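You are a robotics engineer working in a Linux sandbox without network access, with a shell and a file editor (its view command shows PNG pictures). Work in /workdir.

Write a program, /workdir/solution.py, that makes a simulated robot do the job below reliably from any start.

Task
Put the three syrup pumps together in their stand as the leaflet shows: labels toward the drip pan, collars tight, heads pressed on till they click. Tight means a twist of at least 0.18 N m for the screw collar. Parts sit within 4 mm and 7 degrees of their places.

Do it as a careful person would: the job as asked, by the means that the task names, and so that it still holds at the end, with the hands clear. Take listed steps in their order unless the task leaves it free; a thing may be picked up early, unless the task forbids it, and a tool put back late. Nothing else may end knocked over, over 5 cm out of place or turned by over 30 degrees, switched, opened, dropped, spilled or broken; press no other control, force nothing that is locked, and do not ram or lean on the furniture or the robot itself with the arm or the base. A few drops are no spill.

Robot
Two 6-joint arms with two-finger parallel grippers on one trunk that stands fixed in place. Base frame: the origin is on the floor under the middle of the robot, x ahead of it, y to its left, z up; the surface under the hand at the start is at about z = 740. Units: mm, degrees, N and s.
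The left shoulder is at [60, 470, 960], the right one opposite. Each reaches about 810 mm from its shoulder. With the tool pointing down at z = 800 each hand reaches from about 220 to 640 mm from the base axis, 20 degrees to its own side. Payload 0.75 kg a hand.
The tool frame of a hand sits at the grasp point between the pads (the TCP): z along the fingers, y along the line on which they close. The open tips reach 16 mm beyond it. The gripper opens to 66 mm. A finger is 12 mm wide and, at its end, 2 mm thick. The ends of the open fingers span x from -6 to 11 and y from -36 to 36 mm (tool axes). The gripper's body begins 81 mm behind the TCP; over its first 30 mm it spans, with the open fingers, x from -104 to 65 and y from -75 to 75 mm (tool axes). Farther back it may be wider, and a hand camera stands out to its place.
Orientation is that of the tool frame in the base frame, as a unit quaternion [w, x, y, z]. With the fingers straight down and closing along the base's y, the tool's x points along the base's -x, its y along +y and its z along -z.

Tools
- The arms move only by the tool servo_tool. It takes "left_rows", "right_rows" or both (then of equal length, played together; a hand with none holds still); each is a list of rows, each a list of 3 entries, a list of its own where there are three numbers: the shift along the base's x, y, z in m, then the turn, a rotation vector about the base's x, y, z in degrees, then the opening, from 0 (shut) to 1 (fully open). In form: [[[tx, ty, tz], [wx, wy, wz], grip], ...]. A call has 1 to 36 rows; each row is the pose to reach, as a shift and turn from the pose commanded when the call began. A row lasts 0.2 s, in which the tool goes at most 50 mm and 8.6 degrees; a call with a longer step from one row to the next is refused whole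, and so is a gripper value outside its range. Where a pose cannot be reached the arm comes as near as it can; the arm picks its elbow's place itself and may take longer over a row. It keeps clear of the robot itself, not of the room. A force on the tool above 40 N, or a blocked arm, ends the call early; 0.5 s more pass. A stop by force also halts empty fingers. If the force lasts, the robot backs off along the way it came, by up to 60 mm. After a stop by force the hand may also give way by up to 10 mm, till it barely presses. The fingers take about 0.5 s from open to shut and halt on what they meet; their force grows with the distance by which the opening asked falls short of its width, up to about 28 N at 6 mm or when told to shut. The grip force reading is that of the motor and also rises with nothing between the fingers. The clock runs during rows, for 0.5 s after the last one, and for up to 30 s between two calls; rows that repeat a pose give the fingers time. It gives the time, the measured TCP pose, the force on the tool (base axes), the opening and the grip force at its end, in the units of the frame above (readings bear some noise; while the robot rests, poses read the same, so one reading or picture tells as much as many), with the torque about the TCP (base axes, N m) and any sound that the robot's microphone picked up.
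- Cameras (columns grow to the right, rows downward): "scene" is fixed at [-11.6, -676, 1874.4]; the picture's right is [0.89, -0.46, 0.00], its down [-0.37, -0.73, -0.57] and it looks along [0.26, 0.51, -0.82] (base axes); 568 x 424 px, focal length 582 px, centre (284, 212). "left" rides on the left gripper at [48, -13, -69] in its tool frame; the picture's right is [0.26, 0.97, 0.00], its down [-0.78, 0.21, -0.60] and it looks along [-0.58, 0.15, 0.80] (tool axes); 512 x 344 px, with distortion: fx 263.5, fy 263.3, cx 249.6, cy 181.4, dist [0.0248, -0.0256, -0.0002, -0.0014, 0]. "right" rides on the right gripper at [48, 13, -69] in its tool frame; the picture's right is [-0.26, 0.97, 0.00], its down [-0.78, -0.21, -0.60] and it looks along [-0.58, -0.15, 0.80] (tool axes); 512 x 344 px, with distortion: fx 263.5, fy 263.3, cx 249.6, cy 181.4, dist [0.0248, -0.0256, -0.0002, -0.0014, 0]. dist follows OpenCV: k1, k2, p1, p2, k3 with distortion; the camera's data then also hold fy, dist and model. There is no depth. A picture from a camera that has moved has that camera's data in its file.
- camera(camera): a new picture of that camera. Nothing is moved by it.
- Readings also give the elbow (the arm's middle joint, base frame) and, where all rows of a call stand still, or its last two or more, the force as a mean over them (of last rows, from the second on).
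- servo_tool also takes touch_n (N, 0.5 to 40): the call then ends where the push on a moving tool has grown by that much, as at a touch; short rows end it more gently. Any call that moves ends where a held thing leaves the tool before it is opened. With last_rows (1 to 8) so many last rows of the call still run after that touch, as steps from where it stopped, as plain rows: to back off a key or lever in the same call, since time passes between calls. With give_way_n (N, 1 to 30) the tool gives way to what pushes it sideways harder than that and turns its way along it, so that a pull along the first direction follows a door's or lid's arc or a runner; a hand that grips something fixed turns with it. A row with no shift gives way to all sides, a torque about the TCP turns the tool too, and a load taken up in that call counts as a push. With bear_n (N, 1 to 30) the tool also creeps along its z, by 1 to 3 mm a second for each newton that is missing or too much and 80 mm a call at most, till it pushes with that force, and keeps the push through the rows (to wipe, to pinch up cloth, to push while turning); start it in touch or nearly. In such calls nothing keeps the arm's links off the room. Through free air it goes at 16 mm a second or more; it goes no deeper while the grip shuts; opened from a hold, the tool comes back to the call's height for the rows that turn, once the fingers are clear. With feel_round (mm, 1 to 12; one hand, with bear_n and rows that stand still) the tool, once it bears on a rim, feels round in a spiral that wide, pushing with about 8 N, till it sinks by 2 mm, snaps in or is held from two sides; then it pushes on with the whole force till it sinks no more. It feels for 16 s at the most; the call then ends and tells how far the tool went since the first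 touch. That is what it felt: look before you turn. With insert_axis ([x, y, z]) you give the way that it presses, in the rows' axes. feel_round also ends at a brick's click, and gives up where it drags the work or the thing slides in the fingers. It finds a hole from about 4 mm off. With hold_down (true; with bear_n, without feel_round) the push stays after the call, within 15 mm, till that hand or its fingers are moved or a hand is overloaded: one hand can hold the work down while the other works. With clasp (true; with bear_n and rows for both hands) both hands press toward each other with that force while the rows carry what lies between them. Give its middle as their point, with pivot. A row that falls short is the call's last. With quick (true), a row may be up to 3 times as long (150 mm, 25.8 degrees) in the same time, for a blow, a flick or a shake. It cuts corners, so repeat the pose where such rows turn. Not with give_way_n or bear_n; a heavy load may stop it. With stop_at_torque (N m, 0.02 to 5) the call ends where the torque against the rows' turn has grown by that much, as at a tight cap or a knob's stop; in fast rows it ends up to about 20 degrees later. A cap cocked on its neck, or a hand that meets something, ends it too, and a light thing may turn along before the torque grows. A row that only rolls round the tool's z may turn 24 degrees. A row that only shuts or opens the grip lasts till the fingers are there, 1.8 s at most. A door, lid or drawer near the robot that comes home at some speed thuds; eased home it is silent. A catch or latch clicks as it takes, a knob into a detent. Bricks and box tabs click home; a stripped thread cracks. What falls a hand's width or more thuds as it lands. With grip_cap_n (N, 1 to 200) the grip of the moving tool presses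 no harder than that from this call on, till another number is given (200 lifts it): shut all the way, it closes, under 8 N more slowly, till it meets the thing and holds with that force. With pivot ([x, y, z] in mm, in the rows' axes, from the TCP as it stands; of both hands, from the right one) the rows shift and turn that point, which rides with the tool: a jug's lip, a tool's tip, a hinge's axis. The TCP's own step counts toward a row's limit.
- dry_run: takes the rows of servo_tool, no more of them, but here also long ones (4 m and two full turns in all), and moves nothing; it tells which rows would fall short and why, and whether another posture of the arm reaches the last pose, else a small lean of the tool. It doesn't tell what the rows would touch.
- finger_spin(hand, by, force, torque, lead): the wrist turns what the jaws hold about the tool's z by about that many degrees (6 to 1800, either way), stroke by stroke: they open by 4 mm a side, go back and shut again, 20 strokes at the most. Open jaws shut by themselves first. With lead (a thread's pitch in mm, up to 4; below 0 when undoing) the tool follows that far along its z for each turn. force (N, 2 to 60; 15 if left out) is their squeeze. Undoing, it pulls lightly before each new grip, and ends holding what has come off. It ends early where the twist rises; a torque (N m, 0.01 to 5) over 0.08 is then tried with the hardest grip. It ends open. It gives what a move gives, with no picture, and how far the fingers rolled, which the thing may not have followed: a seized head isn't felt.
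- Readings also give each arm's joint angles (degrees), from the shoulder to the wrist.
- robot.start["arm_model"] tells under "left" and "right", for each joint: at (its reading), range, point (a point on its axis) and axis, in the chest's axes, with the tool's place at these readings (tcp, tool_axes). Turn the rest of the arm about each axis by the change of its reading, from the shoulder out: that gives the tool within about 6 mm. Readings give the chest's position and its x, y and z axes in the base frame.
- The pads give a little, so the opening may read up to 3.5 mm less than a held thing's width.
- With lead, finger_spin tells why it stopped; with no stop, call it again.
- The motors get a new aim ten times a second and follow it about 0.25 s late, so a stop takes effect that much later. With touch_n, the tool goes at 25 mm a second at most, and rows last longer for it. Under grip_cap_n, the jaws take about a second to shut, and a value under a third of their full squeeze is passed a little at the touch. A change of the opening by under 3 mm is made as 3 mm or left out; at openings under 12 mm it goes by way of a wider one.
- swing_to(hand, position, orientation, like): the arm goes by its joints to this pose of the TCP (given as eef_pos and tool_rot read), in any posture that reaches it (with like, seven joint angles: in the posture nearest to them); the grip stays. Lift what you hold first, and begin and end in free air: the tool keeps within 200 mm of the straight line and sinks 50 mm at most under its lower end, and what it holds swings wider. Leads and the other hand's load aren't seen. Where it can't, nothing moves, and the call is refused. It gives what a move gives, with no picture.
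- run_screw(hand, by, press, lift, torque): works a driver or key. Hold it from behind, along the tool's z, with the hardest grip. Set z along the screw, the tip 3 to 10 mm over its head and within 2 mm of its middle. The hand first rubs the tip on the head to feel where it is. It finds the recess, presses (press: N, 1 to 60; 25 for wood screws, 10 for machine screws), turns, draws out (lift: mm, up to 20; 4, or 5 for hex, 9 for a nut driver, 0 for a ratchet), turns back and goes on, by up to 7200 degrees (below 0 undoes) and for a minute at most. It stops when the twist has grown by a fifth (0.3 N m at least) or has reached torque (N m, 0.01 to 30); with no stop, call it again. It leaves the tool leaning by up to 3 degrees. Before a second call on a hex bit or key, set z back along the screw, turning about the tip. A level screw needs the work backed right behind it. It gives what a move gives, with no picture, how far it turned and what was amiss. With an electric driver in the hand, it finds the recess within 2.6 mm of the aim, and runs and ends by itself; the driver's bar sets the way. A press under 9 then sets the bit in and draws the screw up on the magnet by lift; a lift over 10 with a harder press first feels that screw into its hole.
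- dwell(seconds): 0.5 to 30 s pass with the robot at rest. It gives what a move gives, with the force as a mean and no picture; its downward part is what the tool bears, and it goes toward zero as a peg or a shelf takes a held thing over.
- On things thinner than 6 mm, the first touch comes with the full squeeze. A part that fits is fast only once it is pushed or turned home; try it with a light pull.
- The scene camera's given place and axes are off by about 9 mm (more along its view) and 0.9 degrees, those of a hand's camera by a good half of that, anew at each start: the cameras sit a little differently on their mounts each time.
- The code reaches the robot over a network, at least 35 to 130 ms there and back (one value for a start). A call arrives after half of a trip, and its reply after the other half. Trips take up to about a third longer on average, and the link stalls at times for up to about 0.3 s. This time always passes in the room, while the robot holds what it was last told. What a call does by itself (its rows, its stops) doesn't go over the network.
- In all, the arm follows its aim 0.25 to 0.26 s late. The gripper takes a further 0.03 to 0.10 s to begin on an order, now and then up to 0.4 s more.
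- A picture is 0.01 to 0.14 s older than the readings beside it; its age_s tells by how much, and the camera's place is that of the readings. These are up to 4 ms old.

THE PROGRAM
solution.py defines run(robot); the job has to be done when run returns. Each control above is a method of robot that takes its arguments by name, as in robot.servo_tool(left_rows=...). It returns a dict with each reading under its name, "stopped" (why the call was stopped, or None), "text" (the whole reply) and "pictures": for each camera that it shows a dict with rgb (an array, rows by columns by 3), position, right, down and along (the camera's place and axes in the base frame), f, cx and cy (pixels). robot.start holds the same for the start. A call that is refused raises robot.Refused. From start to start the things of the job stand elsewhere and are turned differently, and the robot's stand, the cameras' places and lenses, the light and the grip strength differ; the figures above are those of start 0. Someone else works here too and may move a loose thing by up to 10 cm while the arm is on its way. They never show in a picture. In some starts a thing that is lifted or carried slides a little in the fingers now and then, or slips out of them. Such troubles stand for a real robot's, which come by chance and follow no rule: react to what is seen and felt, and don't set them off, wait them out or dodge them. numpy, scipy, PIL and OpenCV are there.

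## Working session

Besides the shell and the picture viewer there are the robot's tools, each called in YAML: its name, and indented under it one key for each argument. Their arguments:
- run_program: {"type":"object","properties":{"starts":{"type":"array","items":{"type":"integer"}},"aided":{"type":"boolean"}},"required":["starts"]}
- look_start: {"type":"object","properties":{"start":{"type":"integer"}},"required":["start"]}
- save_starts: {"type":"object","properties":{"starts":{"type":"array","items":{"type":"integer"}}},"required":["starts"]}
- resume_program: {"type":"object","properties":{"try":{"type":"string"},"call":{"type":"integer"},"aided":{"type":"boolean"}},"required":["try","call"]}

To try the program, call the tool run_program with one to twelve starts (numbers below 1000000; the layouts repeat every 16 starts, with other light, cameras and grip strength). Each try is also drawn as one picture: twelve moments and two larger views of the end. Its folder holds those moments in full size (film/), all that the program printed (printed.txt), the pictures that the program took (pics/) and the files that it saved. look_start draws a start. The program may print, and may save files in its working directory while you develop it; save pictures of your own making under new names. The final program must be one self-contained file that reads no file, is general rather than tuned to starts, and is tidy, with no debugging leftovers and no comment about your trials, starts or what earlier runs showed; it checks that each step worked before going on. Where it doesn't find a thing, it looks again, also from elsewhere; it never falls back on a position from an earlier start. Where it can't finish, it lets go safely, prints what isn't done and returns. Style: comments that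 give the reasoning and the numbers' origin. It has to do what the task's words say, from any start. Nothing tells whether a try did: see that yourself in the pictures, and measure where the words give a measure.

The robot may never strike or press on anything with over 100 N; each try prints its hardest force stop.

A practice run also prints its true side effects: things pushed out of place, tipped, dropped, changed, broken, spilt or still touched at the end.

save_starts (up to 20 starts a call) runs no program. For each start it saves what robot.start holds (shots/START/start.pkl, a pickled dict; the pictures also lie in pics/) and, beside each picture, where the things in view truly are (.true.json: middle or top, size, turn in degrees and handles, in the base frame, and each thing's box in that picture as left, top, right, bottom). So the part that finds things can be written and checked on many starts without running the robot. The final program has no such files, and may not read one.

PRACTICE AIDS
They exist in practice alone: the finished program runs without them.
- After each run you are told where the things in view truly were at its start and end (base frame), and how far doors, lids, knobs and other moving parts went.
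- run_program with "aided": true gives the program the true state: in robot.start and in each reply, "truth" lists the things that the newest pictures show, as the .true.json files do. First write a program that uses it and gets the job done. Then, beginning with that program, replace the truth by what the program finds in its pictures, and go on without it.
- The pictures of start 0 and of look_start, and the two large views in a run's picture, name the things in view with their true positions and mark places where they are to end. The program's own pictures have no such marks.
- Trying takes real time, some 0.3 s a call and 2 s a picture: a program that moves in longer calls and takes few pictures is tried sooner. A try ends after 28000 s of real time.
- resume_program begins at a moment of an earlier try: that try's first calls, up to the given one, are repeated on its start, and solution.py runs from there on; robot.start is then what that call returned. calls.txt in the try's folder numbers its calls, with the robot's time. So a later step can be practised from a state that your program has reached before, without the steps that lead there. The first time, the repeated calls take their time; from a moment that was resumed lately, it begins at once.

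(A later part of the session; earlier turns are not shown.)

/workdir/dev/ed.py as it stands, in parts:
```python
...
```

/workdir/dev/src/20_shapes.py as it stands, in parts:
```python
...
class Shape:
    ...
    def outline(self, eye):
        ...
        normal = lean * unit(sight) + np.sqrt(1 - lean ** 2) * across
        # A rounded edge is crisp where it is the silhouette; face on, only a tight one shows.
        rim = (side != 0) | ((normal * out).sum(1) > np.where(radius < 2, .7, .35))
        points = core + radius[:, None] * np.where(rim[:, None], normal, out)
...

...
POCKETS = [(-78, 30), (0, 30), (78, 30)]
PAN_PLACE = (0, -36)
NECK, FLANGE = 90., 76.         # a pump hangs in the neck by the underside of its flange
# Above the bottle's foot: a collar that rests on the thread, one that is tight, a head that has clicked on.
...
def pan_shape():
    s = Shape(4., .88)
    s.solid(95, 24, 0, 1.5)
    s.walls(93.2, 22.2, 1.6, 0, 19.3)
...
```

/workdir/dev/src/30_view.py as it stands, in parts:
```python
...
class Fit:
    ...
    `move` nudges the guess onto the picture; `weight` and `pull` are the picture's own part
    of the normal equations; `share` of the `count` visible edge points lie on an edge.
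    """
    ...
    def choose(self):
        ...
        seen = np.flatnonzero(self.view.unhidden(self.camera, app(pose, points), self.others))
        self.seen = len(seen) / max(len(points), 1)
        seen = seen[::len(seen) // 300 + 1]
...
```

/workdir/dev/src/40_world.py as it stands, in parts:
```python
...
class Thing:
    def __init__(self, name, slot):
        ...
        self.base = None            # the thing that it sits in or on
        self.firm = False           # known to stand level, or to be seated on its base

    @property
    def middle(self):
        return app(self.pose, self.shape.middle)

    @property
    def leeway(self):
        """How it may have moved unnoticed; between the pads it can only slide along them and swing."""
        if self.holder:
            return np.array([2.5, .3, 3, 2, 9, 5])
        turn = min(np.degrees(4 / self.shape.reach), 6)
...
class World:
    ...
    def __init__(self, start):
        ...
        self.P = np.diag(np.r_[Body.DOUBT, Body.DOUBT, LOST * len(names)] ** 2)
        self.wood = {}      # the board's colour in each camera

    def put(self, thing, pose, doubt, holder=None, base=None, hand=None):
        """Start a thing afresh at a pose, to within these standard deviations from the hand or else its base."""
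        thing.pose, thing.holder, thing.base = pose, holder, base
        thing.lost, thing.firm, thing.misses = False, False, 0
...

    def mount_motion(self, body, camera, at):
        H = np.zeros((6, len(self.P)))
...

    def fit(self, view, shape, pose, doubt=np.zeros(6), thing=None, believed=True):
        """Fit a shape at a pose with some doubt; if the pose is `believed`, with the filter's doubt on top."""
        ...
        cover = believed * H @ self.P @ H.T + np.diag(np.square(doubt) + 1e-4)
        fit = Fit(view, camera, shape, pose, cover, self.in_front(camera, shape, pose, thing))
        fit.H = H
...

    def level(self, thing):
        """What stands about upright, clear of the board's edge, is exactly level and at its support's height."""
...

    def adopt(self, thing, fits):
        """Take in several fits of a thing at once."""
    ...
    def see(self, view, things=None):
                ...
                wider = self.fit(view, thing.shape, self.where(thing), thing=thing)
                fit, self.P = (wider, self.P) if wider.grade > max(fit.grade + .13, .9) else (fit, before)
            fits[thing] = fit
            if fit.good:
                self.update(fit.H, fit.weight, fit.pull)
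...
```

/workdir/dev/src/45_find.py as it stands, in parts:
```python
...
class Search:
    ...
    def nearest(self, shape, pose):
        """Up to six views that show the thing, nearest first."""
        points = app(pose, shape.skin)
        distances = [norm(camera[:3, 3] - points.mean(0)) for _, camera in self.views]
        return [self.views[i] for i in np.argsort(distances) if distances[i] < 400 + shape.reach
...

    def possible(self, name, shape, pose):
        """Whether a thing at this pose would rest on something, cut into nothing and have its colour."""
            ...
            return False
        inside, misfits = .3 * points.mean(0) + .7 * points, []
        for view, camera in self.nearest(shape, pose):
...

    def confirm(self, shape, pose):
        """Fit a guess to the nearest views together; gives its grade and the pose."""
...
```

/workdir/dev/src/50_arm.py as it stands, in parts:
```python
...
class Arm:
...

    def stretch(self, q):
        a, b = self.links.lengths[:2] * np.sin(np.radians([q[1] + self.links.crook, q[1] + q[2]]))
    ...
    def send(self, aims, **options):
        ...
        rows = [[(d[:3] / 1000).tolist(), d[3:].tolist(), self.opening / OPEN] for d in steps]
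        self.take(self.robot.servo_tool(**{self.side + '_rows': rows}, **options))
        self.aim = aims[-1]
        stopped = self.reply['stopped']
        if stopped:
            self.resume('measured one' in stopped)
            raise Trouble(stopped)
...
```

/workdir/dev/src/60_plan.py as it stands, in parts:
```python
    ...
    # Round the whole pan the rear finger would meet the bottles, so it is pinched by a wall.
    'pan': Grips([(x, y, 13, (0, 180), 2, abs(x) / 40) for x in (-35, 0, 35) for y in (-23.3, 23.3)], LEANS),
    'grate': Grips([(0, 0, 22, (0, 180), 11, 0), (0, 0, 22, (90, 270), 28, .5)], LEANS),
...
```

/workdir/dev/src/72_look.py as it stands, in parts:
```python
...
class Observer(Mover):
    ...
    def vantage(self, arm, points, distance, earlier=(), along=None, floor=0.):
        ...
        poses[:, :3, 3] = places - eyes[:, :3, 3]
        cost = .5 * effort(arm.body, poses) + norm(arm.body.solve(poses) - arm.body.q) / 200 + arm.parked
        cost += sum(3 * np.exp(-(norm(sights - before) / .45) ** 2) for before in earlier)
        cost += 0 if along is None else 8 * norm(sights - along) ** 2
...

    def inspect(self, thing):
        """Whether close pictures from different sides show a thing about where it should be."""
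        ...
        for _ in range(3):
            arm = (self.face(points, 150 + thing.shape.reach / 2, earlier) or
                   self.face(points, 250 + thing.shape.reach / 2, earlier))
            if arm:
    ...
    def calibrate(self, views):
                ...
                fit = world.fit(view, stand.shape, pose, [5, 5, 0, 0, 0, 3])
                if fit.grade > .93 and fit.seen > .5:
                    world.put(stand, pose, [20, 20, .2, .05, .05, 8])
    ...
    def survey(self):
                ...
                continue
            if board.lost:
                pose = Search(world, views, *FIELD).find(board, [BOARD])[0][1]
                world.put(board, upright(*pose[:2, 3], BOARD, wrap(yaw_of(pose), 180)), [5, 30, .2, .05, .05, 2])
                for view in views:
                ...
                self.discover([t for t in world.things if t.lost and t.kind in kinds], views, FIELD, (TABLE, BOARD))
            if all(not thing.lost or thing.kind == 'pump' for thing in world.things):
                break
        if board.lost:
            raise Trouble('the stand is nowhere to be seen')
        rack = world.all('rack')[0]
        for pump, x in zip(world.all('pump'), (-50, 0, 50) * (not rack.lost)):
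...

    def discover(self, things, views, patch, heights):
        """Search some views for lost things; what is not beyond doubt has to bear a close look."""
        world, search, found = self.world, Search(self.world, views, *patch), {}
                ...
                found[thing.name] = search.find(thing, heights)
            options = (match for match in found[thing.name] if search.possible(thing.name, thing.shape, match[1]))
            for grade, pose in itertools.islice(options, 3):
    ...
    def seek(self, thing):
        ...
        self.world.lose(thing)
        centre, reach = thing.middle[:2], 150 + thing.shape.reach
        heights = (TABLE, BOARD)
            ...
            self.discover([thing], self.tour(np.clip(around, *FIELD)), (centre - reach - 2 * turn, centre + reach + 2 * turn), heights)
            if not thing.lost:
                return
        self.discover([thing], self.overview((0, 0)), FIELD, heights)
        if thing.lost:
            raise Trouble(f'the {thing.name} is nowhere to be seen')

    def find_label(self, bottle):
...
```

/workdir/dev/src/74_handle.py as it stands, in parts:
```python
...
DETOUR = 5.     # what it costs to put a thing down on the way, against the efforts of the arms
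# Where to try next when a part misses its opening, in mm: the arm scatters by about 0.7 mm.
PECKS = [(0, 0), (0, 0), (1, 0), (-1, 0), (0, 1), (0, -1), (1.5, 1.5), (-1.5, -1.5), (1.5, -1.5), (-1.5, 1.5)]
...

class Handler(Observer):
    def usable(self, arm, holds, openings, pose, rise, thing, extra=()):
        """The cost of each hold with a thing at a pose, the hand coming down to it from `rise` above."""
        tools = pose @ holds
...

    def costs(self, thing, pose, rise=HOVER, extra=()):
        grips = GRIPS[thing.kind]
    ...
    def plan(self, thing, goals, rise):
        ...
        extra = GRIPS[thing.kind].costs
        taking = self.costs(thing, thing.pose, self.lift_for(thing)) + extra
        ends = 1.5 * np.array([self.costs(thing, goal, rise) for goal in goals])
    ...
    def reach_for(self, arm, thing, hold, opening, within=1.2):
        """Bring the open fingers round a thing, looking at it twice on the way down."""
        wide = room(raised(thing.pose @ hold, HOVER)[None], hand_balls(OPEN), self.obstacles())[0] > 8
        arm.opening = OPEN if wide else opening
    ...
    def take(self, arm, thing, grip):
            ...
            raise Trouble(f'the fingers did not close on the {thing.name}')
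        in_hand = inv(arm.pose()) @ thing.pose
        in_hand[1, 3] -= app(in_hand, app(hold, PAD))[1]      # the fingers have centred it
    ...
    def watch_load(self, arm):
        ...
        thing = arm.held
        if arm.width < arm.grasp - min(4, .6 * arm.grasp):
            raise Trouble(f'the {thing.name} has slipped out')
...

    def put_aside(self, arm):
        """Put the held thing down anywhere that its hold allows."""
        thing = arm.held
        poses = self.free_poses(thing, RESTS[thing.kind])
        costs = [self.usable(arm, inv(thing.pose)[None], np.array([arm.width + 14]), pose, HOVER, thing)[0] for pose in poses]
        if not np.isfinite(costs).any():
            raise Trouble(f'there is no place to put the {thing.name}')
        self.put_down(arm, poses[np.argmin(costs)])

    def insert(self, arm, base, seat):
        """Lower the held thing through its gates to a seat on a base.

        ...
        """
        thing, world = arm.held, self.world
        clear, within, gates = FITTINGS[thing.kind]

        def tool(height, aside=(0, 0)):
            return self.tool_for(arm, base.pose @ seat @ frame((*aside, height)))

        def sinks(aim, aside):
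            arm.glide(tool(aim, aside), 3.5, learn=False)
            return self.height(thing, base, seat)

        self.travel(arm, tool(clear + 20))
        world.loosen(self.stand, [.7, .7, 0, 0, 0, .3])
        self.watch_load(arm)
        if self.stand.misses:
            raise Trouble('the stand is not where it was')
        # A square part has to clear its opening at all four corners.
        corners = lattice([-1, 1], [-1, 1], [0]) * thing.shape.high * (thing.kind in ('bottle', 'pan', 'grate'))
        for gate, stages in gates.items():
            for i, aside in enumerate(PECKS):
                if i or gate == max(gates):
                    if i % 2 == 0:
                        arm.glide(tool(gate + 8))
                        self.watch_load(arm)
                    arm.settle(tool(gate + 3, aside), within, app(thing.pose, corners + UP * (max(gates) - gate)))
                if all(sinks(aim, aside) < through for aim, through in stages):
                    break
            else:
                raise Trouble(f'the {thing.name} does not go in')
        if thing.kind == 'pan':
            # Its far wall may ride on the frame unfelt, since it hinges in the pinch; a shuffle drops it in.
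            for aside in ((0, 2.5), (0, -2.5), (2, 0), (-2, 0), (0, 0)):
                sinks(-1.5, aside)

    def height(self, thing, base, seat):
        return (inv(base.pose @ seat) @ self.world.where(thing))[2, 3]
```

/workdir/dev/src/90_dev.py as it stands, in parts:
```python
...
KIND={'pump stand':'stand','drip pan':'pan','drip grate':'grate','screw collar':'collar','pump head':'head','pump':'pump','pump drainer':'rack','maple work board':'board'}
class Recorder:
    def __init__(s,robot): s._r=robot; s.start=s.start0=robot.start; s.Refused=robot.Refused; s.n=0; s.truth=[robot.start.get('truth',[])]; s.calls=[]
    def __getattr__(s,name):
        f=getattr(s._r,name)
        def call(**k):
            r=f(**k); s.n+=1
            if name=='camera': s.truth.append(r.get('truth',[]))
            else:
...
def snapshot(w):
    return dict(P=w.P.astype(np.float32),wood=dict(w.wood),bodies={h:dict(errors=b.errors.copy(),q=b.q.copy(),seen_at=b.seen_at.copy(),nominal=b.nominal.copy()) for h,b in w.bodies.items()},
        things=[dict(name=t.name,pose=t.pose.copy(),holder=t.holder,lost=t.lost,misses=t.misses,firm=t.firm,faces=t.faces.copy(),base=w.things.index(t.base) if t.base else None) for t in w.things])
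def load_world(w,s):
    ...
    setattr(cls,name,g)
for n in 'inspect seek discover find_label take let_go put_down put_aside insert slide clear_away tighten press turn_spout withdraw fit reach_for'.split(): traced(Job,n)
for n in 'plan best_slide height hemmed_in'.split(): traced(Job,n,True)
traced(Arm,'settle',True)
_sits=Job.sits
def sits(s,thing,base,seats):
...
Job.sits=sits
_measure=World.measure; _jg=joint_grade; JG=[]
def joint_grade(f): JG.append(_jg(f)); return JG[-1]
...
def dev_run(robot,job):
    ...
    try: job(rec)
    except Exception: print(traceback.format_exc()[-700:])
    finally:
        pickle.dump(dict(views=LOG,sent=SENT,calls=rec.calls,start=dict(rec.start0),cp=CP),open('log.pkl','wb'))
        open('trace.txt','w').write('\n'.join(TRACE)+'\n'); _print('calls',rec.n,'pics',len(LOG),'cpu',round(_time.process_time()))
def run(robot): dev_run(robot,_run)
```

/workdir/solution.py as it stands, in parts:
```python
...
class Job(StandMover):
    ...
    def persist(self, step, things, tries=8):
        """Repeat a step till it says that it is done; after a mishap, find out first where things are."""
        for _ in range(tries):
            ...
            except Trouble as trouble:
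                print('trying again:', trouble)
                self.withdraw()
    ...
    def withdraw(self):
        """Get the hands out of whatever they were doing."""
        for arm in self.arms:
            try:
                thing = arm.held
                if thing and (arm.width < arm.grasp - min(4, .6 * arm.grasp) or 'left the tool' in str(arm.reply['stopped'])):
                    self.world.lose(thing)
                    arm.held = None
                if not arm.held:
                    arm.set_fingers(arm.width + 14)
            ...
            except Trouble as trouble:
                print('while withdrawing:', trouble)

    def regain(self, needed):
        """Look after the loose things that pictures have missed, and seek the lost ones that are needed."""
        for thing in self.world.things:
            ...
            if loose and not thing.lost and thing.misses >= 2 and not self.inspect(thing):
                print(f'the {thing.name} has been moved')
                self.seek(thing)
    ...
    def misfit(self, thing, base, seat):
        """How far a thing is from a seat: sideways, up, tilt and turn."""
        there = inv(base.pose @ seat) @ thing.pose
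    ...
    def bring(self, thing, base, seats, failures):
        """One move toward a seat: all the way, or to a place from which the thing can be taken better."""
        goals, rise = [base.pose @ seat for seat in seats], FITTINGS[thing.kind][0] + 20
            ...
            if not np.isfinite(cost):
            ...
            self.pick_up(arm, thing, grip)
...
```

```bash
cd /workdir/dev; python - <<'E'
exec(open('ed.py').read())
# shapes
sub('20_shapes.py','s.solid(95, 24, 0, 1.5)','s.solid(95, 24, 0, 3.5)')
sub('20_shapes.py','''        # A rounded edge is crisp where it is the silhouette; face on, only a tight one shows.
''','''        # A rounded edge is crisp where it is the silhouette, or nearly so, as a glossy face then mirrors
        # the background; face on, only a tight one shows.
''')
sub('20_shapes.py','PAN_PLACE = (0, -36)\n','PAN_PLACE, PAN_FLOOR = (0, -36), 4.\n')
sub('30_view.py','self.seen = len(seen) / max(len(points), 1)','self.seen = min(len(seen) / np.clip(len(points), 1, 350), 1)')
sub('30_view.py','''    of the normal equations; `share` of the `count` visible edge points lie on an edge.''','''    of the normal equations; `share` of the `count` visible edge points lie on an edge; `seen`
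    is 1 where all of the shape, or plenty of a large one, is in sight.''')
# world
sub('40_world.py','''        self.firm = False           # known to stand level, or to be seated on its base
''','''        self.firm = False           # known to stand level, or to be seated on its base
        self.fast = False           # screwed tight or clicked on, and never to be lifted again
''')
sub('40_world.py','''    @property
    def leeway(self):''','''    @property
    def squared(self):
        """The pose to grip it by: a pan that leans a little is taken as if level, and the pads right it."""
        if self.kind == 'pan' and tilt_of(self.pose) < 12:
            return upright(*self.pose[:3, 3], yaw_of(self.pose))
        return self.pose

    @property
    def leeway(self):''')
sub('40_world.py','''        self.wood = {}      # the board's colour in each camera
''','''        self.wood = {}      # the board's colour in each camera
        for pump, x in zip(self.all('pump'), (-50, 0, 50)):
            self.put(pump, frame((x, 0, 8)), [1, 1, .5, .5, .5, .01], base=self.all('rack')[0])
            pump.lost = pump.firm = True
''')
between('40_world.py','    def fit(self, view','        body, camera, at','''    def fit(self, view, shape, pose, doubt=np.zeros(6), thing=None, believed=True, screens=()):
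        """Fit a shape at a pose with some doubt; if the pose is `believed`, with the filter's doubt on top."""
''')
sub('40_world.py','self.in_front(camera, shape, pose, thing))','self.in_front(camera, shape, pose, thing) + list(screens))')
between('40_world.py','    def level(self','    def adopt','''    def ground(self, point):
        """The height of the board or the table under a point, and how far away the board's edge is."""
        beyond = (np.abs(app(inv(self.things[1].pose), point)) - SHAPES['board'].high)[:2].max()
        return BOARD if beyond < 4 else TABLE, abs(beyond)

    def level(self, thing):
        """What stands about upright on the ground is exactly level and at the ground's height."""
        foot, reach = thing.pose[:3, 3], thing.shape.reach
        height, margin = self.ground(foot)
        # Astride the board's edge a thing leans by at least twice this limit.
        limit = 8 if margin > (10 if height == BOARD else reach) else min(8, 200 / reach)
        propped = any(other.shape.distance(app(inv(other.pose), foot)) < 6 for other in self.in_place()
                      if other.kind != 'board' and other not in self.load_of(thing))
        if thing.base or propped or tilt_of(thing.pose) > limit or abs(foot[2] - height) > 14:
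            return
        if abs(foot[2] - height) > 3.5 + 2.5 * np.sqrt(self.P[thing.slot, thing.slot][2, 2]):
            self.loosen(thing, [4, 4, 8, 4, 4, 1])      # too far off to be blamed on the arm
        self.pin(thing, upright(*foot[:2], height, yaw_of(thing.pose)), [1e3, 1e3, .2, .1, .1, 1e3])

''')
sub('40_world.py','''                fit, self.P = (wider, self.P) if wider.grade > max(fit.grade + .13, .9) else (fit, before)
            fits[thing] = fit
            if fit.good:''','''                better = wider.grade > max(fit.grade + .1, .85 if thing.holder else .9)
                fit, self.P = (wider, self.P) if better else (fit, before)
            fits[thing] = fit
            if fit.good and (fit.grade > .8 or not thing.holder):''')
# find
between('45_find.py','    def possible(self','        points = app(pose, shape.skin)\n        column','''    def possible(self, thing, pose):
        """Whether a thing at this pose would rest on something, cut into nothing and have its colour."""
        name, shape = thing.name, thing.shape
        if name not in COLOURS:
            return True
''')
sub('45_find.py','''        inside, misfits = .3''','''        if name == 'stand' and len(self.world.load_of(thing)) > 1:
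            return True
        inside, misfits = .3''')
between('45_find.py','    def confirm(self',None,'''    def fits(self, thing, pose, doubt, **options):
        """Fits to the nearest views, with what sits on the thing taken along."""
        load = [(other.shape, pose @ inv(thing.pose) @ other.pose) for other in self.world.load_of(thing)[1:]]
        fits = [self.world.fit(view, thing.shape, pose, doubt, screens=load, **options)
                for view, _ in self.nearest(thing.shape, pose)]
        return [fit for fit in fits if fit.count]

    def confirm(self, thing, pose):
        """Fit a guess to the nearest views together; gives its grade and the pose."""
        world, shape = self.world, thing.shape
        doubt = np.repeat([3., min(np.degrees(6 / shape.reach), 10)], 3)
        for narrowing in (1, 1, .4, .1):
            fits = self.fits(thing, pose, doubt * narrowing)
            weight, pull = np.diag(doubt ** -2), np.zeros(6)
            for fit in fits:
                trust = np.linalg.inv(np.eye(6) + fit.weight @ fit.H @ world.P @ fit.H.T) * fit.share ** 2
                weight, pull = weight + trust @ fit.weight, pull + trust @ fit.pull
            pose = nudge(pose, np.linalg.solve(weight, pull))
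        # A pose that hovers or is sunk in has probably taken one parallel edge for another.
        height, margin = world.ground(app(pose, shape.middle))
        astray = abs(app(pose, shape.skin)[:, 2].min() - height) * (margin > 5 and thing.kind != 'board')
        return joint_grade(fits) - .01 * np.clip(astray - 3, 0, 10), pose

    def find(self, thing, heights):
        """The likeliest poses of a thing, each with its grade, best first."""
        found = []
        for rest in RESTS[thing.kind]:
            guesses = (pose for pose in self.guesses(thing.kind, rest, heights) if self.possible(thing, pose))
            found += [self.confirm(thing, pose) for pose in itertools.islice(guesses, 8)]
        return sorted(found, key=lambda match: -match[0])
''')
# arm
sub('50_arm.py','''        self.take(self.robot.servo_tool(**{self.side + '_rows': rows}, **options))
''','''        try:
            self.take(self.robot.servo_tool(**{self.side + '_rows': rows}, **options))
        except self.robot.Refused as refusal:
            raise Trouble(str(refusal))
''')
sub('60_plan.py',"Grips([(x, y, 13, (0, 180), 2, abs(x) / 40) for x in (-35, 0, 35) for y in (-23.3, 23.3)], LEANS)","Grips([(x, y, 14, (0, 180), 2, abs(x) / 40) for x in (-35, 0, 35) for y in (-23, 23)], LEANS)")
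# look
sub('72_look.py',"/ 200 + arm.parked\n","/ 200\n        cost += arm.parked + 5 * bool(arm.held)\n")
sub('72_look.py','fit.grade > .93 and fit.seen > .5','fit.grade > .93 and fit.seen == 1')
between('72_look.py',"        rack = world.all('rack')[0]","\n    def discover","")
sub('72_look.py',"if all(not thing.lost or thing.kind == 'pump' for thing in world.things):","if not any(thing.lost for thing in world.things):")
sub('72_look.py',"search.possible(thing.name, thing.shape, match[1])","search.possible(thing, match[1])")
between('72_look.py',"        centre, reach = thing.middle[:2]","            if not thing.lost:\n                return",'''        centre, heights = thing.middle[:2], (TABLE, BOARD)
        for turn in (0, 30):
            around = centre + spin(2, np.arange(0, 360, 60) + turn)[:, :2, 0] * (70 + 2 * turn)
            reach = 150 + thing.shape.reach + 2 * turn
            self.discover([thing], self.tour(np.clip(around, *FIELD)), (centre - reach, centre + reach), heights)
            heights = (TABLE, BOARD, BOARD + 10, BOARD + 23)    # it may have fallen on the stand or the grate
''')
# handle
between('74_handle.py','# Where to try next','\n\nclass Handler','''# Where to try next when a part misses its opening, in units of its play there.
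PECKS = np.array([(0, 0), (0, 0), (1.1, 0), (-1.1, 0), (0, 1.1), (0, -1.1), (1.7, 1.7), (-1.7, -1.7), (1.7, -1.7), (-1.7, 1.7)])
# Heights are in mm above the seat. For each part: the height at which it is clear of its base; its play;
# and its gates, each with the heights aimed at in turn and the ones that show it is through.
FITTINGS = {
    'bottle': (26, .9, {26: [(18, 21), (10, 13), (-3, 3.5)]}),      # the pocket's rim
    'pan': (6, 1., {}),                                             # see `corner`
    'grate': (16, 2.2, {16: [(8, 12), (-3, 3.5)]}),                 # the pan's rim
    'pump': (76, 1.2, {76: [(64, 70)], 13: [(3, 8), (-3, 4)]}),     # its tube, then its body enter the neck
    'collar': (39, .9, {8: [(-3, 3.2)]}),                           # over the stem, then onto the neck
    'head': (10.4, .7, {10.4: [(1.5, 7.6)]}),                       # onto the stem, down to the catch at 5
}
''')
sub('74_handle.py','taking = self.costs(thing, thing.pose, self.lift_for(thing)) + extra','taking = self.costs(thing, thing.squared, self.lift_for(thing)) + extra')
sub('74_handle.py','thing.pose @ hold','thing.squared @ hold',0)
sub('74_handle.py','in_hand = inv(arm.pose()) @ thing.pose','in_hand = inv(arm.pose()) @ thing.squared')
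between('74_handle.py','    def put_aside','    def insert','''    def put_aside(self, arm):
        """Put the held thing down anywhere that its hold allows, if need be just as it hangs."""
        thing, there = arm.held, self.world.where(arm.held)
        for rests in (RESTS[thing.kind], [raised(there, -app(there, thing.shape.skin)[:, 2].min())]):
            poses = self.free_poses(thing, rests)
            costs = [self.usable_as_held(arm, pose, HOVER) + tilt_of(pose) / 20 for pose in poses]
            if np.isfinite(costs).any():
                return self.put_down(arm, poses[np.argmin(costs)])
        raise Trouble(f'there is no place to put the {thing.name}')

''')
sub('74_handle.py','    def costs(self','''    def usable_as_held(self, arm, pose, rise):
        return self.usable(arm, inv(arm.held.pose)[None], np.array([arm.width + 14]), pose, rise, arm.held)[0]

    def costs(self''')
between('74_handle.py','        thing, world = arm.held, self.world\n        clear','    def height','''        thing, world = arm.held, self.world
        clear, play, gates = FITTINGS[thing.kind]

        def tool(height, aside=(0, 0)):
            return self.tool_for(arm, base.pose @ seat @ frame((*aside, height)))

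        def sinks(aim, aside):
            arm.glide(tool(aim, aside), 3.5, learn=False)
            return self.height(thing, base, seat)

        self.travel(arm, tool(clear + 20))
        world.loosen(self.stand, [.7, .7, 0, 0, 0, .3])
        self.watch_load(arm)
        if self.stand.misses:
            raise Trouble('the stand is not where it was')
        if thing.kind == 'pan':
            return self.corner(arm, base.pose @ seat)
        # A square part has to clear its opening at all four corners.
        corners = lattice([-1, 1], [-1, 1], [0]) * thing.shape.high * (thing.kind in ('bottle', 'grate'))
        for gate, stages in gates.items():
            for i, aside in enumerate(PECKS * play):
                if i or gate == max(gates):
                    arm.glide(tool(gate + 8))
                    self.watch_load(arm)
                    if thing.misses > 1:
                        raise Trouble(f'the {thing.name} has shifted in the fingers')
                    arm.settle(tool(gate + 3, aside), min(play, 1.2), app(thing.pose, corners + UP * (max(gates) - gate)))
                if all(sinks(aim, aside) < through for aim, through in stages):
                    break
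            else:
                raise Trouble(f'the {thing.name} does not go in')

    def corner(self, arm, goal):
        """The pan hinges in the pinch and its ends are out of sight, so it cannot be lined up to a millimetre.

        One corner is dipped well inside the frame and drawn into the frame's corner; then the rest drops in.
        """
        x, y, _ = app(inv(arm.held.pose), PAD)
        side = np.array([np.sign(x + 5), np.sign(y), 1])
        corner = side * SHAPES['pan'].high * [1, 1, 0]
        # The other two sides then lie about as high as the frame.
        dipped = frame(corner, rot([-5 * side[1], 1.2 * side[0], 0])) @ frame(-corner)

        def tool(place, lean):
            return self.tool_for(arm, goal @ frame(side * place) @ lean)

        arm.glide(tool((-6, -5, 15), dipped))
        arm.settle(tool((-6, -5, 9), dipped), 1.5)
        for place in ((-6, -5, -2), (-6, 4, -2), (5, 4, -2)):
            arm.glide(tool(place, dipped), 2.5, learn=False)
        for place in ((4, 3, -3), (0, 0, -2)):
            arm.glide(tool(place, np.eye(4)), 1.5, learn=False)

''')
E
cat > src/80_job.py <<'E'


# --------------------------------------------------------------------------------------
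# The job
# --------------------------------------------------------------------------------------
# The task asks for 0.18 N m; the rest is for the reading's noise. The pads slip from about 0.35 on.
TIGHT = .25
# A part counts as seated well inside the task's 4 mm and 7 degrees: sideways, up, tilt, turn.
SITTING = np.array([3., 2.3, 3.5, 4.])
# The pan's and the grate's offsets add up, so each gets only half of the 4 mm.
CENTRED = 2.


class Job(StandMover):
    def persist(self, step, needed, tries=8):
        """Repeat a step till it says that it is done; after a mishap, find out first where things are."""
        for _ in range(tries):
            try:
                self.regain(needed())
                if step():
                    return True
            except Trouble as trouble:
                print('trying again:', trouble)
                self.withdraw()
                for thing in needed() + [self.stand]:
                    thing.misses += 2 * (not thing.holder and (not thing.base or thing.base.kind == 'rack'))
        return False

    def withdraw(self):
        """Get the hands out of whatever they were doing."""
        for arm in self.arms:
            try:
                if arm.held and (arm.empty or 'left the tool' in str(arm.reply['stopped'])):
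                    self.world.lose(arm.held)
                    arm.held = None
                if not arm.held:
                    arm.set_fingers(arm.width + 14)
                if not arm.parked:
                    arm.follow(np.linspace(arm.body.q, self.lifted(arm, arm.pose(), HOVER), 8)[1:])
                    arm.opening = arm.opening if arm.held else OPEN
            except Trouble as trouble:
                print('while withdrawing:', trouble)

    def regain(self, needed):
        """Look after the loose things that pictures have missed, and seek the lost ones that are needed."""
        needed = needed + [thing.base for thing in needed] + [self.stand]
        for thing in self.world.things:
            loose = thing.kind != 'board' and not (thing.holder or thing.fast) and (not thing.base or thing in needed)
            moved = loose and not thing.lost and thing.misses >= 2 and not self.inspect(thing)
            if moved:
                print(f'the {thing.name} has been moved')
            if moved or (thing.lost and thing in needed):
                self.seek(thing)
        if self.stand.lost:
            raise Trouble('the stand is nowhere to be seen')

    def place_stand(self):
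        move, in_way = self.best_slide()
        if move.any() and not in_way:
            self.slide(move)
            return False
        in_way = in_way or self.hemmed_in()
        if in_way:
            self.clear_away(in_way[0], move)
        return not in_way

    def misfit(self, thing, base, seat):
        """How far a thing is from a seat: sideways, up, tilt and turn."""
        there = inv(base.pose @ seat) @ thing.pose
        return np.array([norm(there[:2, 3]), abs(there[2, 3]), tilt_of(there), abs(yaw_of(there)) * (not thing.shape.round)])

    def tie(self, thing, base, seat):
        """From now on the thing's place is told from its base's."""
        thing.base = base
        if thing.shape.round:
            seat = frame(seat[:3, 3])
            thing.pose = thing.pose @ spin(2, -yaw_of(inv(base.pose) @ thing.pose))
        play = {'grate': (3, 3, .3, .3, .3, 2), 'head': (.4, .4, .5, .5, .5, 5)}.get(thing.kind, PLAY)
        self.world.pin(thing, base.pose @ seat, play)

    def fit(self, name, base, seats):
        """Put a thing of this name on one of some seats on a base, unless one is there; tells whether that worked."""
        failures = []

        def candidates():
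            things = self.world.all(name)
            return ([thing for thing in things if thing.holder or thing.base is base] or
                    [thing for thing in things if thing not in self.world.load_of(self.stand)])

        def step():
            things = [thing for thing in candidates() if not thing.lost]
            if not things:
                raise Trouble(f'the {name} is nowhere to be seen')
            # After a failure with one of some like things, another gets its turn.
            thing = min(things, key=lambda t: norm(t.middle - base.middle) + 500 * failures.count(t))
            if thing.kind == 'bottle' and not thing.holder:
                self.find_label(thing)
            if not thing.holder:
                seat = min(seats, key=lambda seat: self.misfit(thing, base, seat)[3])
                aside, up, tilt, turn = self.misfit(thing, base, seat) / SITTING
                inside = thing.fast or (aside < 1.7 and up < 1 and tilt < 1)
                centred = thing.fast or aside < (CENTRED / SITTING[0] if name in ('pan', 'grate') else 1)
                if inside and centred and turn < 1:
                    self.tie(thing, base, seat)
                    return True
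                if inside and name in ('grate', 'head'):
                    return self.adjust(thing, base, seat)
            try:
                self.bring(thing, base, seats, failures.count(thing))
            except Trouble:
                failures.append(thing)
                raise
            return False

        return self.persist(step, candidates, 12)

    def bring(self, thing, base, seats, failures):
        """One move toward a seat: all the way, or to a place from which the thing can be taken better."""
        goals, rise = [base.pose @ seat for seat in seats], FITTINGS[thing.kind][0] + 20
        if thing.holder:
            arm = next(arm for arm in self.arms if arm.held is thing)
            costs = [self.usable_as_held(arm, goal, rise) for goal in goals]
            # A fresh grip helps most, but a pump that is laid down is hard to take up again.
            if not np.isfinite(costs).any() or thing.misses or failures % (4 if thing.kind == 'pump' else 2) == 0:
                return self.put_aside(arm)
            target = np.argmin(costs)
        else:
            cost, arm, grip, target = self.plan(thing, goals, rise)
            if not np.isfinite(cost):
                raise Trouble(f'the {thing.name} is out of reach')
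            self.pick_up(arm, thing, grip)
            if np.ndim(target):
                return self.put_down(arm, target)
        self.insert(arm, base, seats[target])
        try:
            if thing.kind == 'head':
                thing.fast = self.press(arm, base, seats[target])
        finally:
            self.let_go(arm, base, seats[target])
        self.world.loosen(base, [.5, .5, 0, 0, 0, .5])
        if not (self.inspect(thing) or self.inspect(thing, 220) or thing.fast):
            self.seek(thing)

    def press(self, arm, pump, seat):
        """Push the head down ever harder till it is heard to click, which takes about 13 N."""
        q = arm.body.solve(raised(arm.pose(), -self.height(arm.held, pump, seat)))
        for force in range(8, 33, 4):
            arm.follow([q] * 3, force=[force - 4, force - 2, force])
            if 'heard' in arm.reply['text']:
                return True
        return False

    def adjust(self, thing, base, seat):
        """Shift the grate in the pan, or turn a head on its stem, without lifting it."""
        costs = self.costs(thing, thing.pose) + self.costs(thing, base.pose @ seat) + GRIPS[thing.kind].costs
        if not np.isfinite(costs).any():
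            raise Trouble(f'the {thing.name} is out of reach')
        side, grip = np.unravel_index(costs.argmin(), costs.shape)
        arm = self.arms[side]
        self.take(arm, thing, grip)
        try:
            there = self.world.where(thing)
            move = inv(there) @ base.pose @ seat
            there = there @ upright(*move[:2, 3] * (thing.kind == 'grate'), 0, yaw_of(move))
            for _ in range(2):
                arm.glide(self.tool_for(arm, there), 1., learn=False)
        finally:
            self.let_go(arm, base)
        self.inspect(thing)
        return False

    def screw_on(self, bottle):
        """Put a collar on a bottle and tighten it; one that does not take the thread is put on anew."""
        for _ in range(3):
            collar = self.on(bottle, 'collar')
            if collar and collar.fast:
                return True
            begun = collar and (inv(bottle.pose) @ collar.pose)[2, 3] < COLLAR_LOOSE - SITTING[1]
            if begun or self.fit('collar', bottle, [upright(0, 0, COLLAR_LOOSE, turn) for turn in AROUND[::2]]):
                if self.persist(lambda: self.tighten(self.on(bottle, 'collar'), bottle), list, 2):
                    return True
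        return False

    def tighten(self, collar, bottle):
        """Turn the collar by the last joint alone, stroke by stroke; it takes about two turns."""
        # The pads reach down to the foot of the loose collar, so they still have it when it has sunk.
        hold = inv(collar.pose) @ bottle.pose @ frame(UP * (COLLAR_LOOSE + 15)) @ spin(1, 180)
        arm = min(self.arms, key=lambda arm: norm((arm.links.shoulder - collar.middle)[:2]))
        hold = hold @ spin(2, -160 - arm.body.solve(collar.pose @ hold)[5])
        if not np.isfinite(strain(arm.body, collar.pose @ hold)):
            raise Trouble('the collar is out of reach')
        self.reach_for(arm, collar, hold, 50, .8)
        arm.roll(9, 3)
        friction, tight = arm.twist(), False
        for _ in range(6):
            arm.set_fingers(0)
            if abs(arm.width - 36) > 4:
                raise Trouble('the fingers did not close on the collar')
            tight = self.stroke(arm, friction)
            arm.set_fingers(50)
            if tight:
                break
            arm.roll(-160 - arm.aim[5], 16)
        arm.glide(raised(arm.pose(), HOVER), 8)
        arm.opening = OPEN
        self.world.put(collar, bottle.pose @ frame(UP * (COLLAR_TIGHT + 2)), [.7, .7, 3, 1, 1, .01], base=bottle)
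        self.world.loosen(bottle, [.7, .7, 0, 0, 0, 2])
        self.world.loosen(self.stand, [1, 1, 0, 0, 0, 1])
        # A cocked collar jams too, so it must also be seen to have come all the way down.
        seat = frame(UP * COLLAR_TIGHT)
        if tight and (self.inspect(collar) or self.inspect(collar, 220)) and (self.misfit(collar, bottle, seat) < SITTING).all():
            self.tie(collar, bottle, seat)
            collar.fast = self.on(bottle, 'pump').fast = True
        elif not tight:
            self.inspect(collar)
        return collar.fast

    def stroke(self, arm, friction):
        """One stroke of the wrist: briskly while the collar runs free, then by degrees till it is tight."""
        while arm.aim[5] < 146:
            arm.roll(min(105, 148 - arm.aim[5]), 3, stop_at_torque=.12)
            if arm.reply['stopped'] or arm.twist() > friction + .07:
                twists = []
                while len(twists) < 4 or twists[-1] > .07:
                    arm.roll(1.5, 1.5)
                    twists.append(arm.twist() - friction)
                    if twists[-1] > TIGHT or len(twists) == 14:
                        print('twist', np.round(friction, 2), np.round(twists, 2))
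                        return np.mean(twists[-4:]) > .2 or twists[-1] > TIGHT
        return False

    def on(self, base, kind):
        return next((thing for thing in self.world.all(kind) if thing.base is base), None)

    def steps(self):
        """The leaflet's steps once the stand is in place, each with its name."""
        world, stand = self.world, self.stand
        pockets = {world.all(name)[0]: frame((x, y, FLOOR)) for name, (x, y) in zip(SYRUPS, POCKETS)}
        # The farthest pocket first, so that the hand never has to lean over a finished one.
        bottles = sorted(pockets, key=lambda bottle: (stand.pose @ pockets[bottle])[1, 3])
        steps = [(f'{b.name} bottle', lambda b=b: self.fit(b.name, stand, [pockets[b]])) for b in bottles]
        steps += [('pan', lambda: self.fit('pan', stand, [upright(*PAN_PLACE, FLOOR, turn) for turn in (0, 180)])),
                  ('grate', lambda: self.fit('grate', world.all('pan')[0], [upright(0, 0, PAN_FLOOR, turn) for turn in (0, 180)]))]
        hanging = [upright(0, 0, NECK - FLANGE, turn) for turn in AROUND[::2]]
        steps += [(f'{b.name} pump', lambda b=b: self.fit('pump', b, hanging)) for b in bottles[::-1]]
        steps += [(f'{b.name} collar', lambda b=b: self.screw_on(b)) for b in bottles[::-1]]
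        clicked = [frame(UP * (HEAD_ON - NECK + FLANGE))]
        steps += [(f'{b.name} head', lambda b=b: self.fit('head', self.on(b, 'pump'), clicked)) for b in bottles[::-1]]
        return steps

    def assemble(self):
        """Do the job; gives what is left undone."""
        if not self.survey():
            return ['everything, since the stand is nowhere to be seen']
        self.persist(self.place_stand, list, 12)
        steps = self.steps()
        # The second round only puts right what the last pictures show to have been disturbed.
        for last in (False, True):
            for i, (_, step) in enumerate(steps):
                if not step():
                    return [name for name, _ in steps[i:]]
            if not last:
                self.persist(self.review, list, 2)
        return []

    def review(self):
        points, earlier = app(self.stand.pose, [(x, y, 70) for x, y in POCKETS + [PAN_PLACE]]), []
        for _ in range(3):
            arm = self.face(points, 240, earlier, along=unit(self.stand.pose[:3, 1] - 2 * UP) / 2)
            if arm:
                self.look(arm, self.stand)
        return True

    def finish(self):
        """Leave nothing in the hands, and the hands clear of everything."""
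        def clear(arm):
            if arm.held:
                self.put_aside(arm)
            self.park(arm)
            return True

        for arm in self.arms:
            for _ in range(3):
                try:
                    clear(arm)
                    break
                except Trouble as trouble:
                    print('while finishing:', trouble)
                    self.withdraw()


def run(robot):
    job = Job(robot)
    undone = job.assemble()
    job.finish()
    print('not done: ' + ', '.join(undone) if undone else 'done')
E
python - <<'E'
exec(open('/workdir/dev/ed.py').read())
between('80_job.py','        def clear(arm):','                    break\n                except','''        for arm in self.arms:
            for _ in range(3):
                try:
                    if arm.held:
                        self.put_aside(arm)
                    self.park(arm)
''')
sub('50_arm.py','    def stretch(self','''    @property
    def empty(self):
        """Whether the fingers have closed further than what they took would let them."""
        return self.width < self.grasp - min(4, .6 * self.grasp)

    def stretch(self''')
sub('74_handle.py','if arm.width < arm.grasp - min(4, .6 * arm.grasp):','if arm.empty:')
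sub('72_look.py','''        if board.lost:
            raise Trouble('the stand is nowhere to be seen')
''','''        return not board.lost
''')
sub('72_look.py','''        if thing.lost:
            raise Trouble(f'the {thing.name} is nowhere to be seen')
''','')
sub('72_look.py','def inspect(self, thing):','def inspect(self, thing, distance=150):')
sub('72_look.py','''            arm = (self.face(points, 150 + thing.shape.reach / 2, earlier) or
                   self.face(points, 250 + thing.shape.reach / 2, earlier))''','''            arm = (self.face(points, distance + thing.shape.reach / 2, earlier) or
                   self.face(points, distance + 100 + thing.shape.reach / 2, earlier))''')
E
grep -n "seek(" src/*.py
```

```text
src/72_look.py:152:    def seek(self, thing):
src/74_handle.py:164:            self.seek(thing)
src/76_stand.py:105:            self.seek(stand)
src/80_job.py:53:                self.seek(thing)
src/80_job.py:142:            self.seek(thing)
```

```bash
cd /workdir/dev; wc -l src/*.py | tail -1; grep -n "def corner\|def adjust\|def squared\|def empty\|def ground" src/*.py; for f in u6 u7 u8 u9 u10; do echo "== $f"; head -c 900 $f.py; echo; done; python -c "import pyflakes" 2>&1; ls /tmp/*.pkl *.pkl 2>/dev/null
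```

```text
  2323 total
src/40_world.py:29:    def squared(self):
src/40_world.py:203:    def ground(self, point):
src/50_arm.py:29:    def empty(self):
src/74_handle.py:214:    def corner(self, arm, goal):
src/80_job.py:153:    def adjust(self, thing, base, seat):
== u6
exec(open('/workdir/dev/lib.py').read())
def mkview(d):
    K=d['K']; v=View(dict(rgb=d['rgb'],f=K[0,0],fy=K[1,1],cx=K[0,2],cy=K[1,2]),'x',None,66); v.free=d['free']; return v
def crop(view,x,S,dots=True,asp=1):
    lo,hi=x.u.min(0)-6,x.u.max(0)+6; m=(lo+hi)/2; r=max((hi-lo)[0],(hi-lo)[1]*asp)/2; sc=S/2/r; Hh=int(S/asp)
    M=np.array([[-sc,0,S/2+sc*m[0]],[0,-sc,Hh/2+sc*m[1]]])
    im=cv2.warpAffine((255*(view.rgb[:,:,::-1]/255.)**.8).astype(np.uint8),M,(S,Hh),flags=cv2.INTER_CUBIC)
    if dots:
        for u,h in zip(x.u,x.hit): cv2.circle(im,tuple(np.round(M@[*u,1]).astype(int).tolist()),1,(0,200,0) if h>.4 else (0,0,255),-1)
    return im
D=pickle.load(open('/workdir/dev/close.pkl','rb'))
def best(kind,n):
    c=[(l[5]*l[4]**.5,i,l) for i,(d,cam,L) in enumerate(D) for l in L if l[0]==kind and l[3]>.5]
    return [(i,l) for _,i,l in sorted(c,key=lambda a:-a[0])[:n]]
if __name__=='__mai
== u7
exec(open('/workdir/dev/lib.py').read())
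out=[]
for name,lo in (('018_start7',0),('016_start7',12),('017_start7',0)):
    log=load_run(name)
    for v in log['views'][lo:]:
        w,view=restore(log,v); f=w.see(view); cam=w.camera(view)
        out.append((dict(rgb=view.rgb,K=view.K,free=view.free),cam,[(t.kind,t.name,w.where(t).copy(),float(x.share),x.count,float(x.scale.mean()),[([k for k,s in SHAPES.items() if s is o[0]][0],o[1]) for o in w.in_front(cam,t.shape,w.where(t),t)]) for t,x in f.items()]))
pickle.dump(out,open('/workdir/dev/close.pkl','wb'))

== u8
import sys; argv=sys.argv; sys.argv=argv[:1]
exec(open('/workdir/dev/u6.py').read())
def stand(r0=1.2,a=26,b=32,r1=.7,rim=34,pitch=78,py=30,fy=-36,fa=96.3,fb=25.2,ft=4.6,fz=13.8,f0=8,L=120,W=70):
    s = Shape(5.); s.solid(119.5, 69.5, .5, FLOOR - .5)
    s.rectangle(L, W, FLOOR, cut=2, rounded=r0); s.rectangle(L, W, 0, cut=2, rounded=r0, up=-1)
    for x in (-pitch,0,pitch):
        s.walls(26.2, 26.2, 5.6, FLOOR, RIM - .2, x, py)
        s.rectangle(a,a, rim, x, py, rounded=r1, out=-1); s.rectangle(b,b, rim, x, py, rounded=r1); s.posts(b-.2,b-.2, FLOOR, RIM, x, py)
    s.walls(96.5, 25.4, 4.2, FLOOR, 13.5, 0,-36)
    for z in (f0, fz):
        s.rectangle(fa,fb, z, 0,fy, out=-1, faced=True); s.rectangle(fa+ft,fb+ft, z, 0,fy, faced=True)
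    return s.done()
def bottle(r=3.5,half=25.,shoulder=70.,rn=13.1,rt=13.1,rh=8.1,rb=3.5,rs=3.5,top=90):
    s = Shape(2.5); a = half - r; s.solid(23.5
== u9
exec(open('/workdir/dev/lib.py').read())
log=load_run('027_start6'); Ts=pickle.load(open('/workdir/runs/027_start6/hand.pkl','rb')); ims=[]
for v,T in zip(log['views'],Ts):
    w,view=restore(log,v); cam=w.camera(view); sc=2
    im=cv2.resize((255*(view.rgb[:,:,::-1]/255.)**.5).astype(np.uint8),None,fx=sc,fy=sc,interpolation=cv2.INTER_CUBIC)
    B=hand_balls(66); P=app(T,B[:,:3]); u=view.project(cam,P)*sc; r=B[:,3]*263*sc/((P-cam[:3,3])@cam[:3,2])
    M=np.zeros(im.shape[:2],np.uint8)
    for p,q in zip(u,r): cv2.circle(M,tuple(int(x) for x in p),max(int(q),1),1,-1)
    cv2.drawContours(im,cv2.findContours(M,cv2.RETR_LIST,cv2.CHAIN_APPROX_NONE)[0],-1,(0,255,0),1)
    ims.append(np.ascontiguousarray(im[::-1,::-1][120:688,200:850]))
sheet(ims,3)

== u10
exec(open('/workdir/dev/lib.py').read())
ims=[]
for s in SURVEY:
    p=load_run(SURVEY[s])['start']['pictures']['scene']; cam=camera_pose(p); K=np.array([[p['f'],0,p['cx']],[0,p['f'],p['cy']],[0,0,1]])
    plane=np.array([[0,-2.5,1000],[-2.5,0,600],[0,0,740],[0,0,1.]])
    im=cv2.warpPerspective(p['rgb'][:,:,::-1],K@inv(cam)[:3]@plane,(480,320),flags=cv2.WARP_INVERSE_MAP|cv2.INTER_CUBIC).copy()
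    for x in (600,700,800): cv2.line(im,(0,int((1000-x)/2.5)),(480,int((1000-x)/2.5)),(255,0,0) if x==700 else (0,160,0),1)
    cv2.putText(im,str(s),(5,25),0,.8,(0,0,255),2); ims.append(im)
sheet(ims,4)

Traceback (most recent call last):
  File "<string>", line 1, in <module>
    import pyflakes
ModuleNotFoundError: No module named 'pyflakes'
/tmp/pancases.pkl
cal1.pkl
cal6.pkl
cal8.pkl
camT.pkl
camT2.pkl
close.pkl
```

```bash
cd /workdir/dev; python - <<'E'
exec(open('ed.py').read())
between('90_dev.py','_sits=Job.sits','_measure=','''_tie=Job.tie
def tie(s,thing,base,seat): say('tie',show(thing),s.misfit(thing,base,seat),thing.faces if thing.kind=='bottle' else ''); _tie(s,thing,base,seat)
Job.tie=tie
_bring=Job.bring
def bring(s,thing,base,seats,n):
    m=min((s.misfit(thing,base,x) for x in seats),key=lambda m:m[3])
    if m[0]<30 and not thing.holder: say('misfit',show(thing),m)
    return _bring(s,thing,base,seats,n)
Job.bring=bring
_steps=Job.steps
def steps(s):
    def lenient(name,f):
        def g():
            if name in FAILED: return True
            say('STEP',name,'t=%d'%REC[0].t)
            try: ok=f()
            except (AttributeError,TypeError,ValueError,IndexError): ok=False; print(traceback.format_exc()[-600:])
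            if not ok: print('FAILED',name); FAILED.append(name); s.finish()
            return True
        return g
    return [(n,lenient(n,f)) for n,f in _steps(s)]
Job.steps=steps; FAILED=[]
''')
sub('90_dev.py','press turn_spout','press adjust corner review')
sub('90_dev.py',"s.calls=[]\n","s.calls=[]; s.t=0\n")
sub('90_dev.py',"            r=f(**k); s.n+=1\n","            if s.t>CAP: raise TimeoutError('dev time cap')\n            r=f(**k); s.n+=1; s.t=r.get('time_s',s.t)\n")
sub('90_dev.py',"class Recorder:","CAP=2500\nclass Recorder:")
sub('90_dev.py',"except Exception: print(traceback.format_exc()[-700:])","except TimeoutError: print('time cap')\n    except Exception: print(traceback.format_exc()[-700:])")
sub('90_dev.py',"firm=t.firm,","firm=t.firm,fast=t.fast,")
sub('90_dev.py',"'cpu',round(_time.process_time()))","'cpu',round(_time.process_time()),'t',rec.t)")
E
cat > surv.py <<'E'
# surv.py layouts: replay the survey on logged views
__name__='x'
exec(open('/workdir/dev/cp.py').read())
for s in map(int,sys.argv[1:]):
    log=load_run(SURVEY[s]); H=Job(FakeRobot(log['start'])); V=log['views'][:20]; t0=time.process_time(); asked=[]
    calls=[0]
    def overview(shift):
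        calls[0]+=1
        if calls[0]>1: raise Trouble('second round')
        return [raw_view(v) for v in V]
    H.overview=overview
    def inspect(t,d=0):
        T=all_truth(dict(log,views=V)); c=app(t.pose,t.shape.middle if t.kind!='head' else (0,-20,11))
        e=min(norm(c-x['centre']) for x in T if KIND.get(x['name'])==t.kind or t.name in x['name']); asked.append('%s:%d'%(t.name,e))
        if e<20: H.world.put(t,t.pose,[2,2,2,2,2,2])
        return e<20
    H.inspect=inspect
    try: H.survey()
    except Trouble as e: print(e)
    print(s,'%ds'%(time.process_time()-t0),report(H.world,all_truth(dict(log,views=V))),'inspected',asked,flush=True)
    pickle.dump((log['start'],H.world.P,[b.errors for b in H.world.bodies.values()],[(t.pose,t.lost,t.firm) for t in H.world.things],all_truth(dict(log,views=V))),open('/tmp/surv%d.pkl'%s,'wb'))
E
export OMP_NUM_THREADS=1 OPENBLAS_NUM_THREADS=1; (python surv.py 0 1 2 3 4 5 6 7 > /tmp/a.txt 2>&1 & python surv.py 8 9 10 11 13 14 15 2>&1; wait; cat /tmp/a.txt)
```

```text
8 94s stan(-2 -0 -0|0/0) boar~(-1 -0 -0|0/0) rack(-3 -1 1|0/0) pan(0 0 -1|0/0) grat(0 -1 -0|0/0) hone(-0 0 1|0/0) must(-1 -0 0|0/0) mola(-1 1 -0|0/0) coll(-3 -0 0|0/0) head(-3 -0 -1|0/0) coll(-3 1 -0|0/0) head(-3 -0 -0|0/0) coll(-3 -0 0|0/0) head~(-3 -1 -1|3/0) inspected []
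9 97s stan(-3 -1 0|0/0) boar~(-4 -0 -0|0/0) rack(-5 -2 -0|0/0) pan(-3 -0 -0|0/0) grat(-3 -2 -1|0/0) hone(-3 -0 1|0/0) must(-3 0 1|0/0) mola(-2 0 0|0/0) coll(-5 -1 -0|0/0) head(-5 -1 1|0/0) coll(-4 -2 -0|0/0) head~(-5 -3 -0|15/0) coll(-5 -0 -1|0/0) head~(-6 1 -2|4/0) inspected []
second round
10 90s stan(2 6 0|0/0) boar~(2 6 -0|0/0) rack(4 6 0|0/0) pan(-3 6 0|0/0) grat(-1 7 0|0/0) honey LOST must(-1 4 1|0/0) mola(-4 4 1|0/0) coll(5 5 -0|0/0) head(4 4 -0|0/0) coll(4 5 -1|0/0) head~(4 4 -0|2/0) coll(6 5 -0|0/0) head(3 4 -0|0/0) inspected []
second round
11 91s stan(-4 -0 0|0/0) boar~(-4 -0 -0|0/0) rack LOST pan~(-3 -3 -2|1/0) grat(-4 1 -1|0/0) hone(-5 1 0|0/0) must(-4 1 1|0/0) mola(-5 0 1|0/0) pump LOST coll(-4 -1 -0|0/0) head(-3 -1 0|0/0) pump LOST coll(-3 -1 -0|1/0) head~(-5 4 -4|1/0) pump LOST coll(-4 -1 -0|0/0) head(-4 -1 0|0/0) inspected ['rack:289', 'pan:4']
13 97s stan(0 0 0|0/0) boar~(1 -267 -0|0/0) rack(1 -0 0|0/0) pan~(3 -1 -1|1/0) grat~(2 0 -2|0/0) hone(1 0 -9|0/0) must(0 -1 -9|0/0) mola(0 1 -9|0/0) coll(1 -1 -0|0/0) head(1 -1 -0|0/0) coll(1 -1 -0|0/0) head~(5 -1 -5|4/0) coll(4 -2 -0|0/0) head(0 -1 0|0/0) inspected ['pan:3', 'grate:3']
14 93s stan(3 1 0|0/0) boar~(2 0 -0|0/0) rack(2 -1 0|0/0) pan(3 0 -1|0/0) grat(3 1 -1|0/0) hone(3 1 1|0/0) must(3 1 1|0/0) mola(3 1 0|0/0) coll(2 -0 -0|0/0) head(3 0 0|0/0) coll~(3 -1 -5|1/0) head~(2 1 0|1/0) coll(3 1 -0|0/0) head(2 0 0|0/0) inspected []
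Still running in the background as job /tmp/bash_jobs.1000/3b6e3d107e64 (pid 5847).
```

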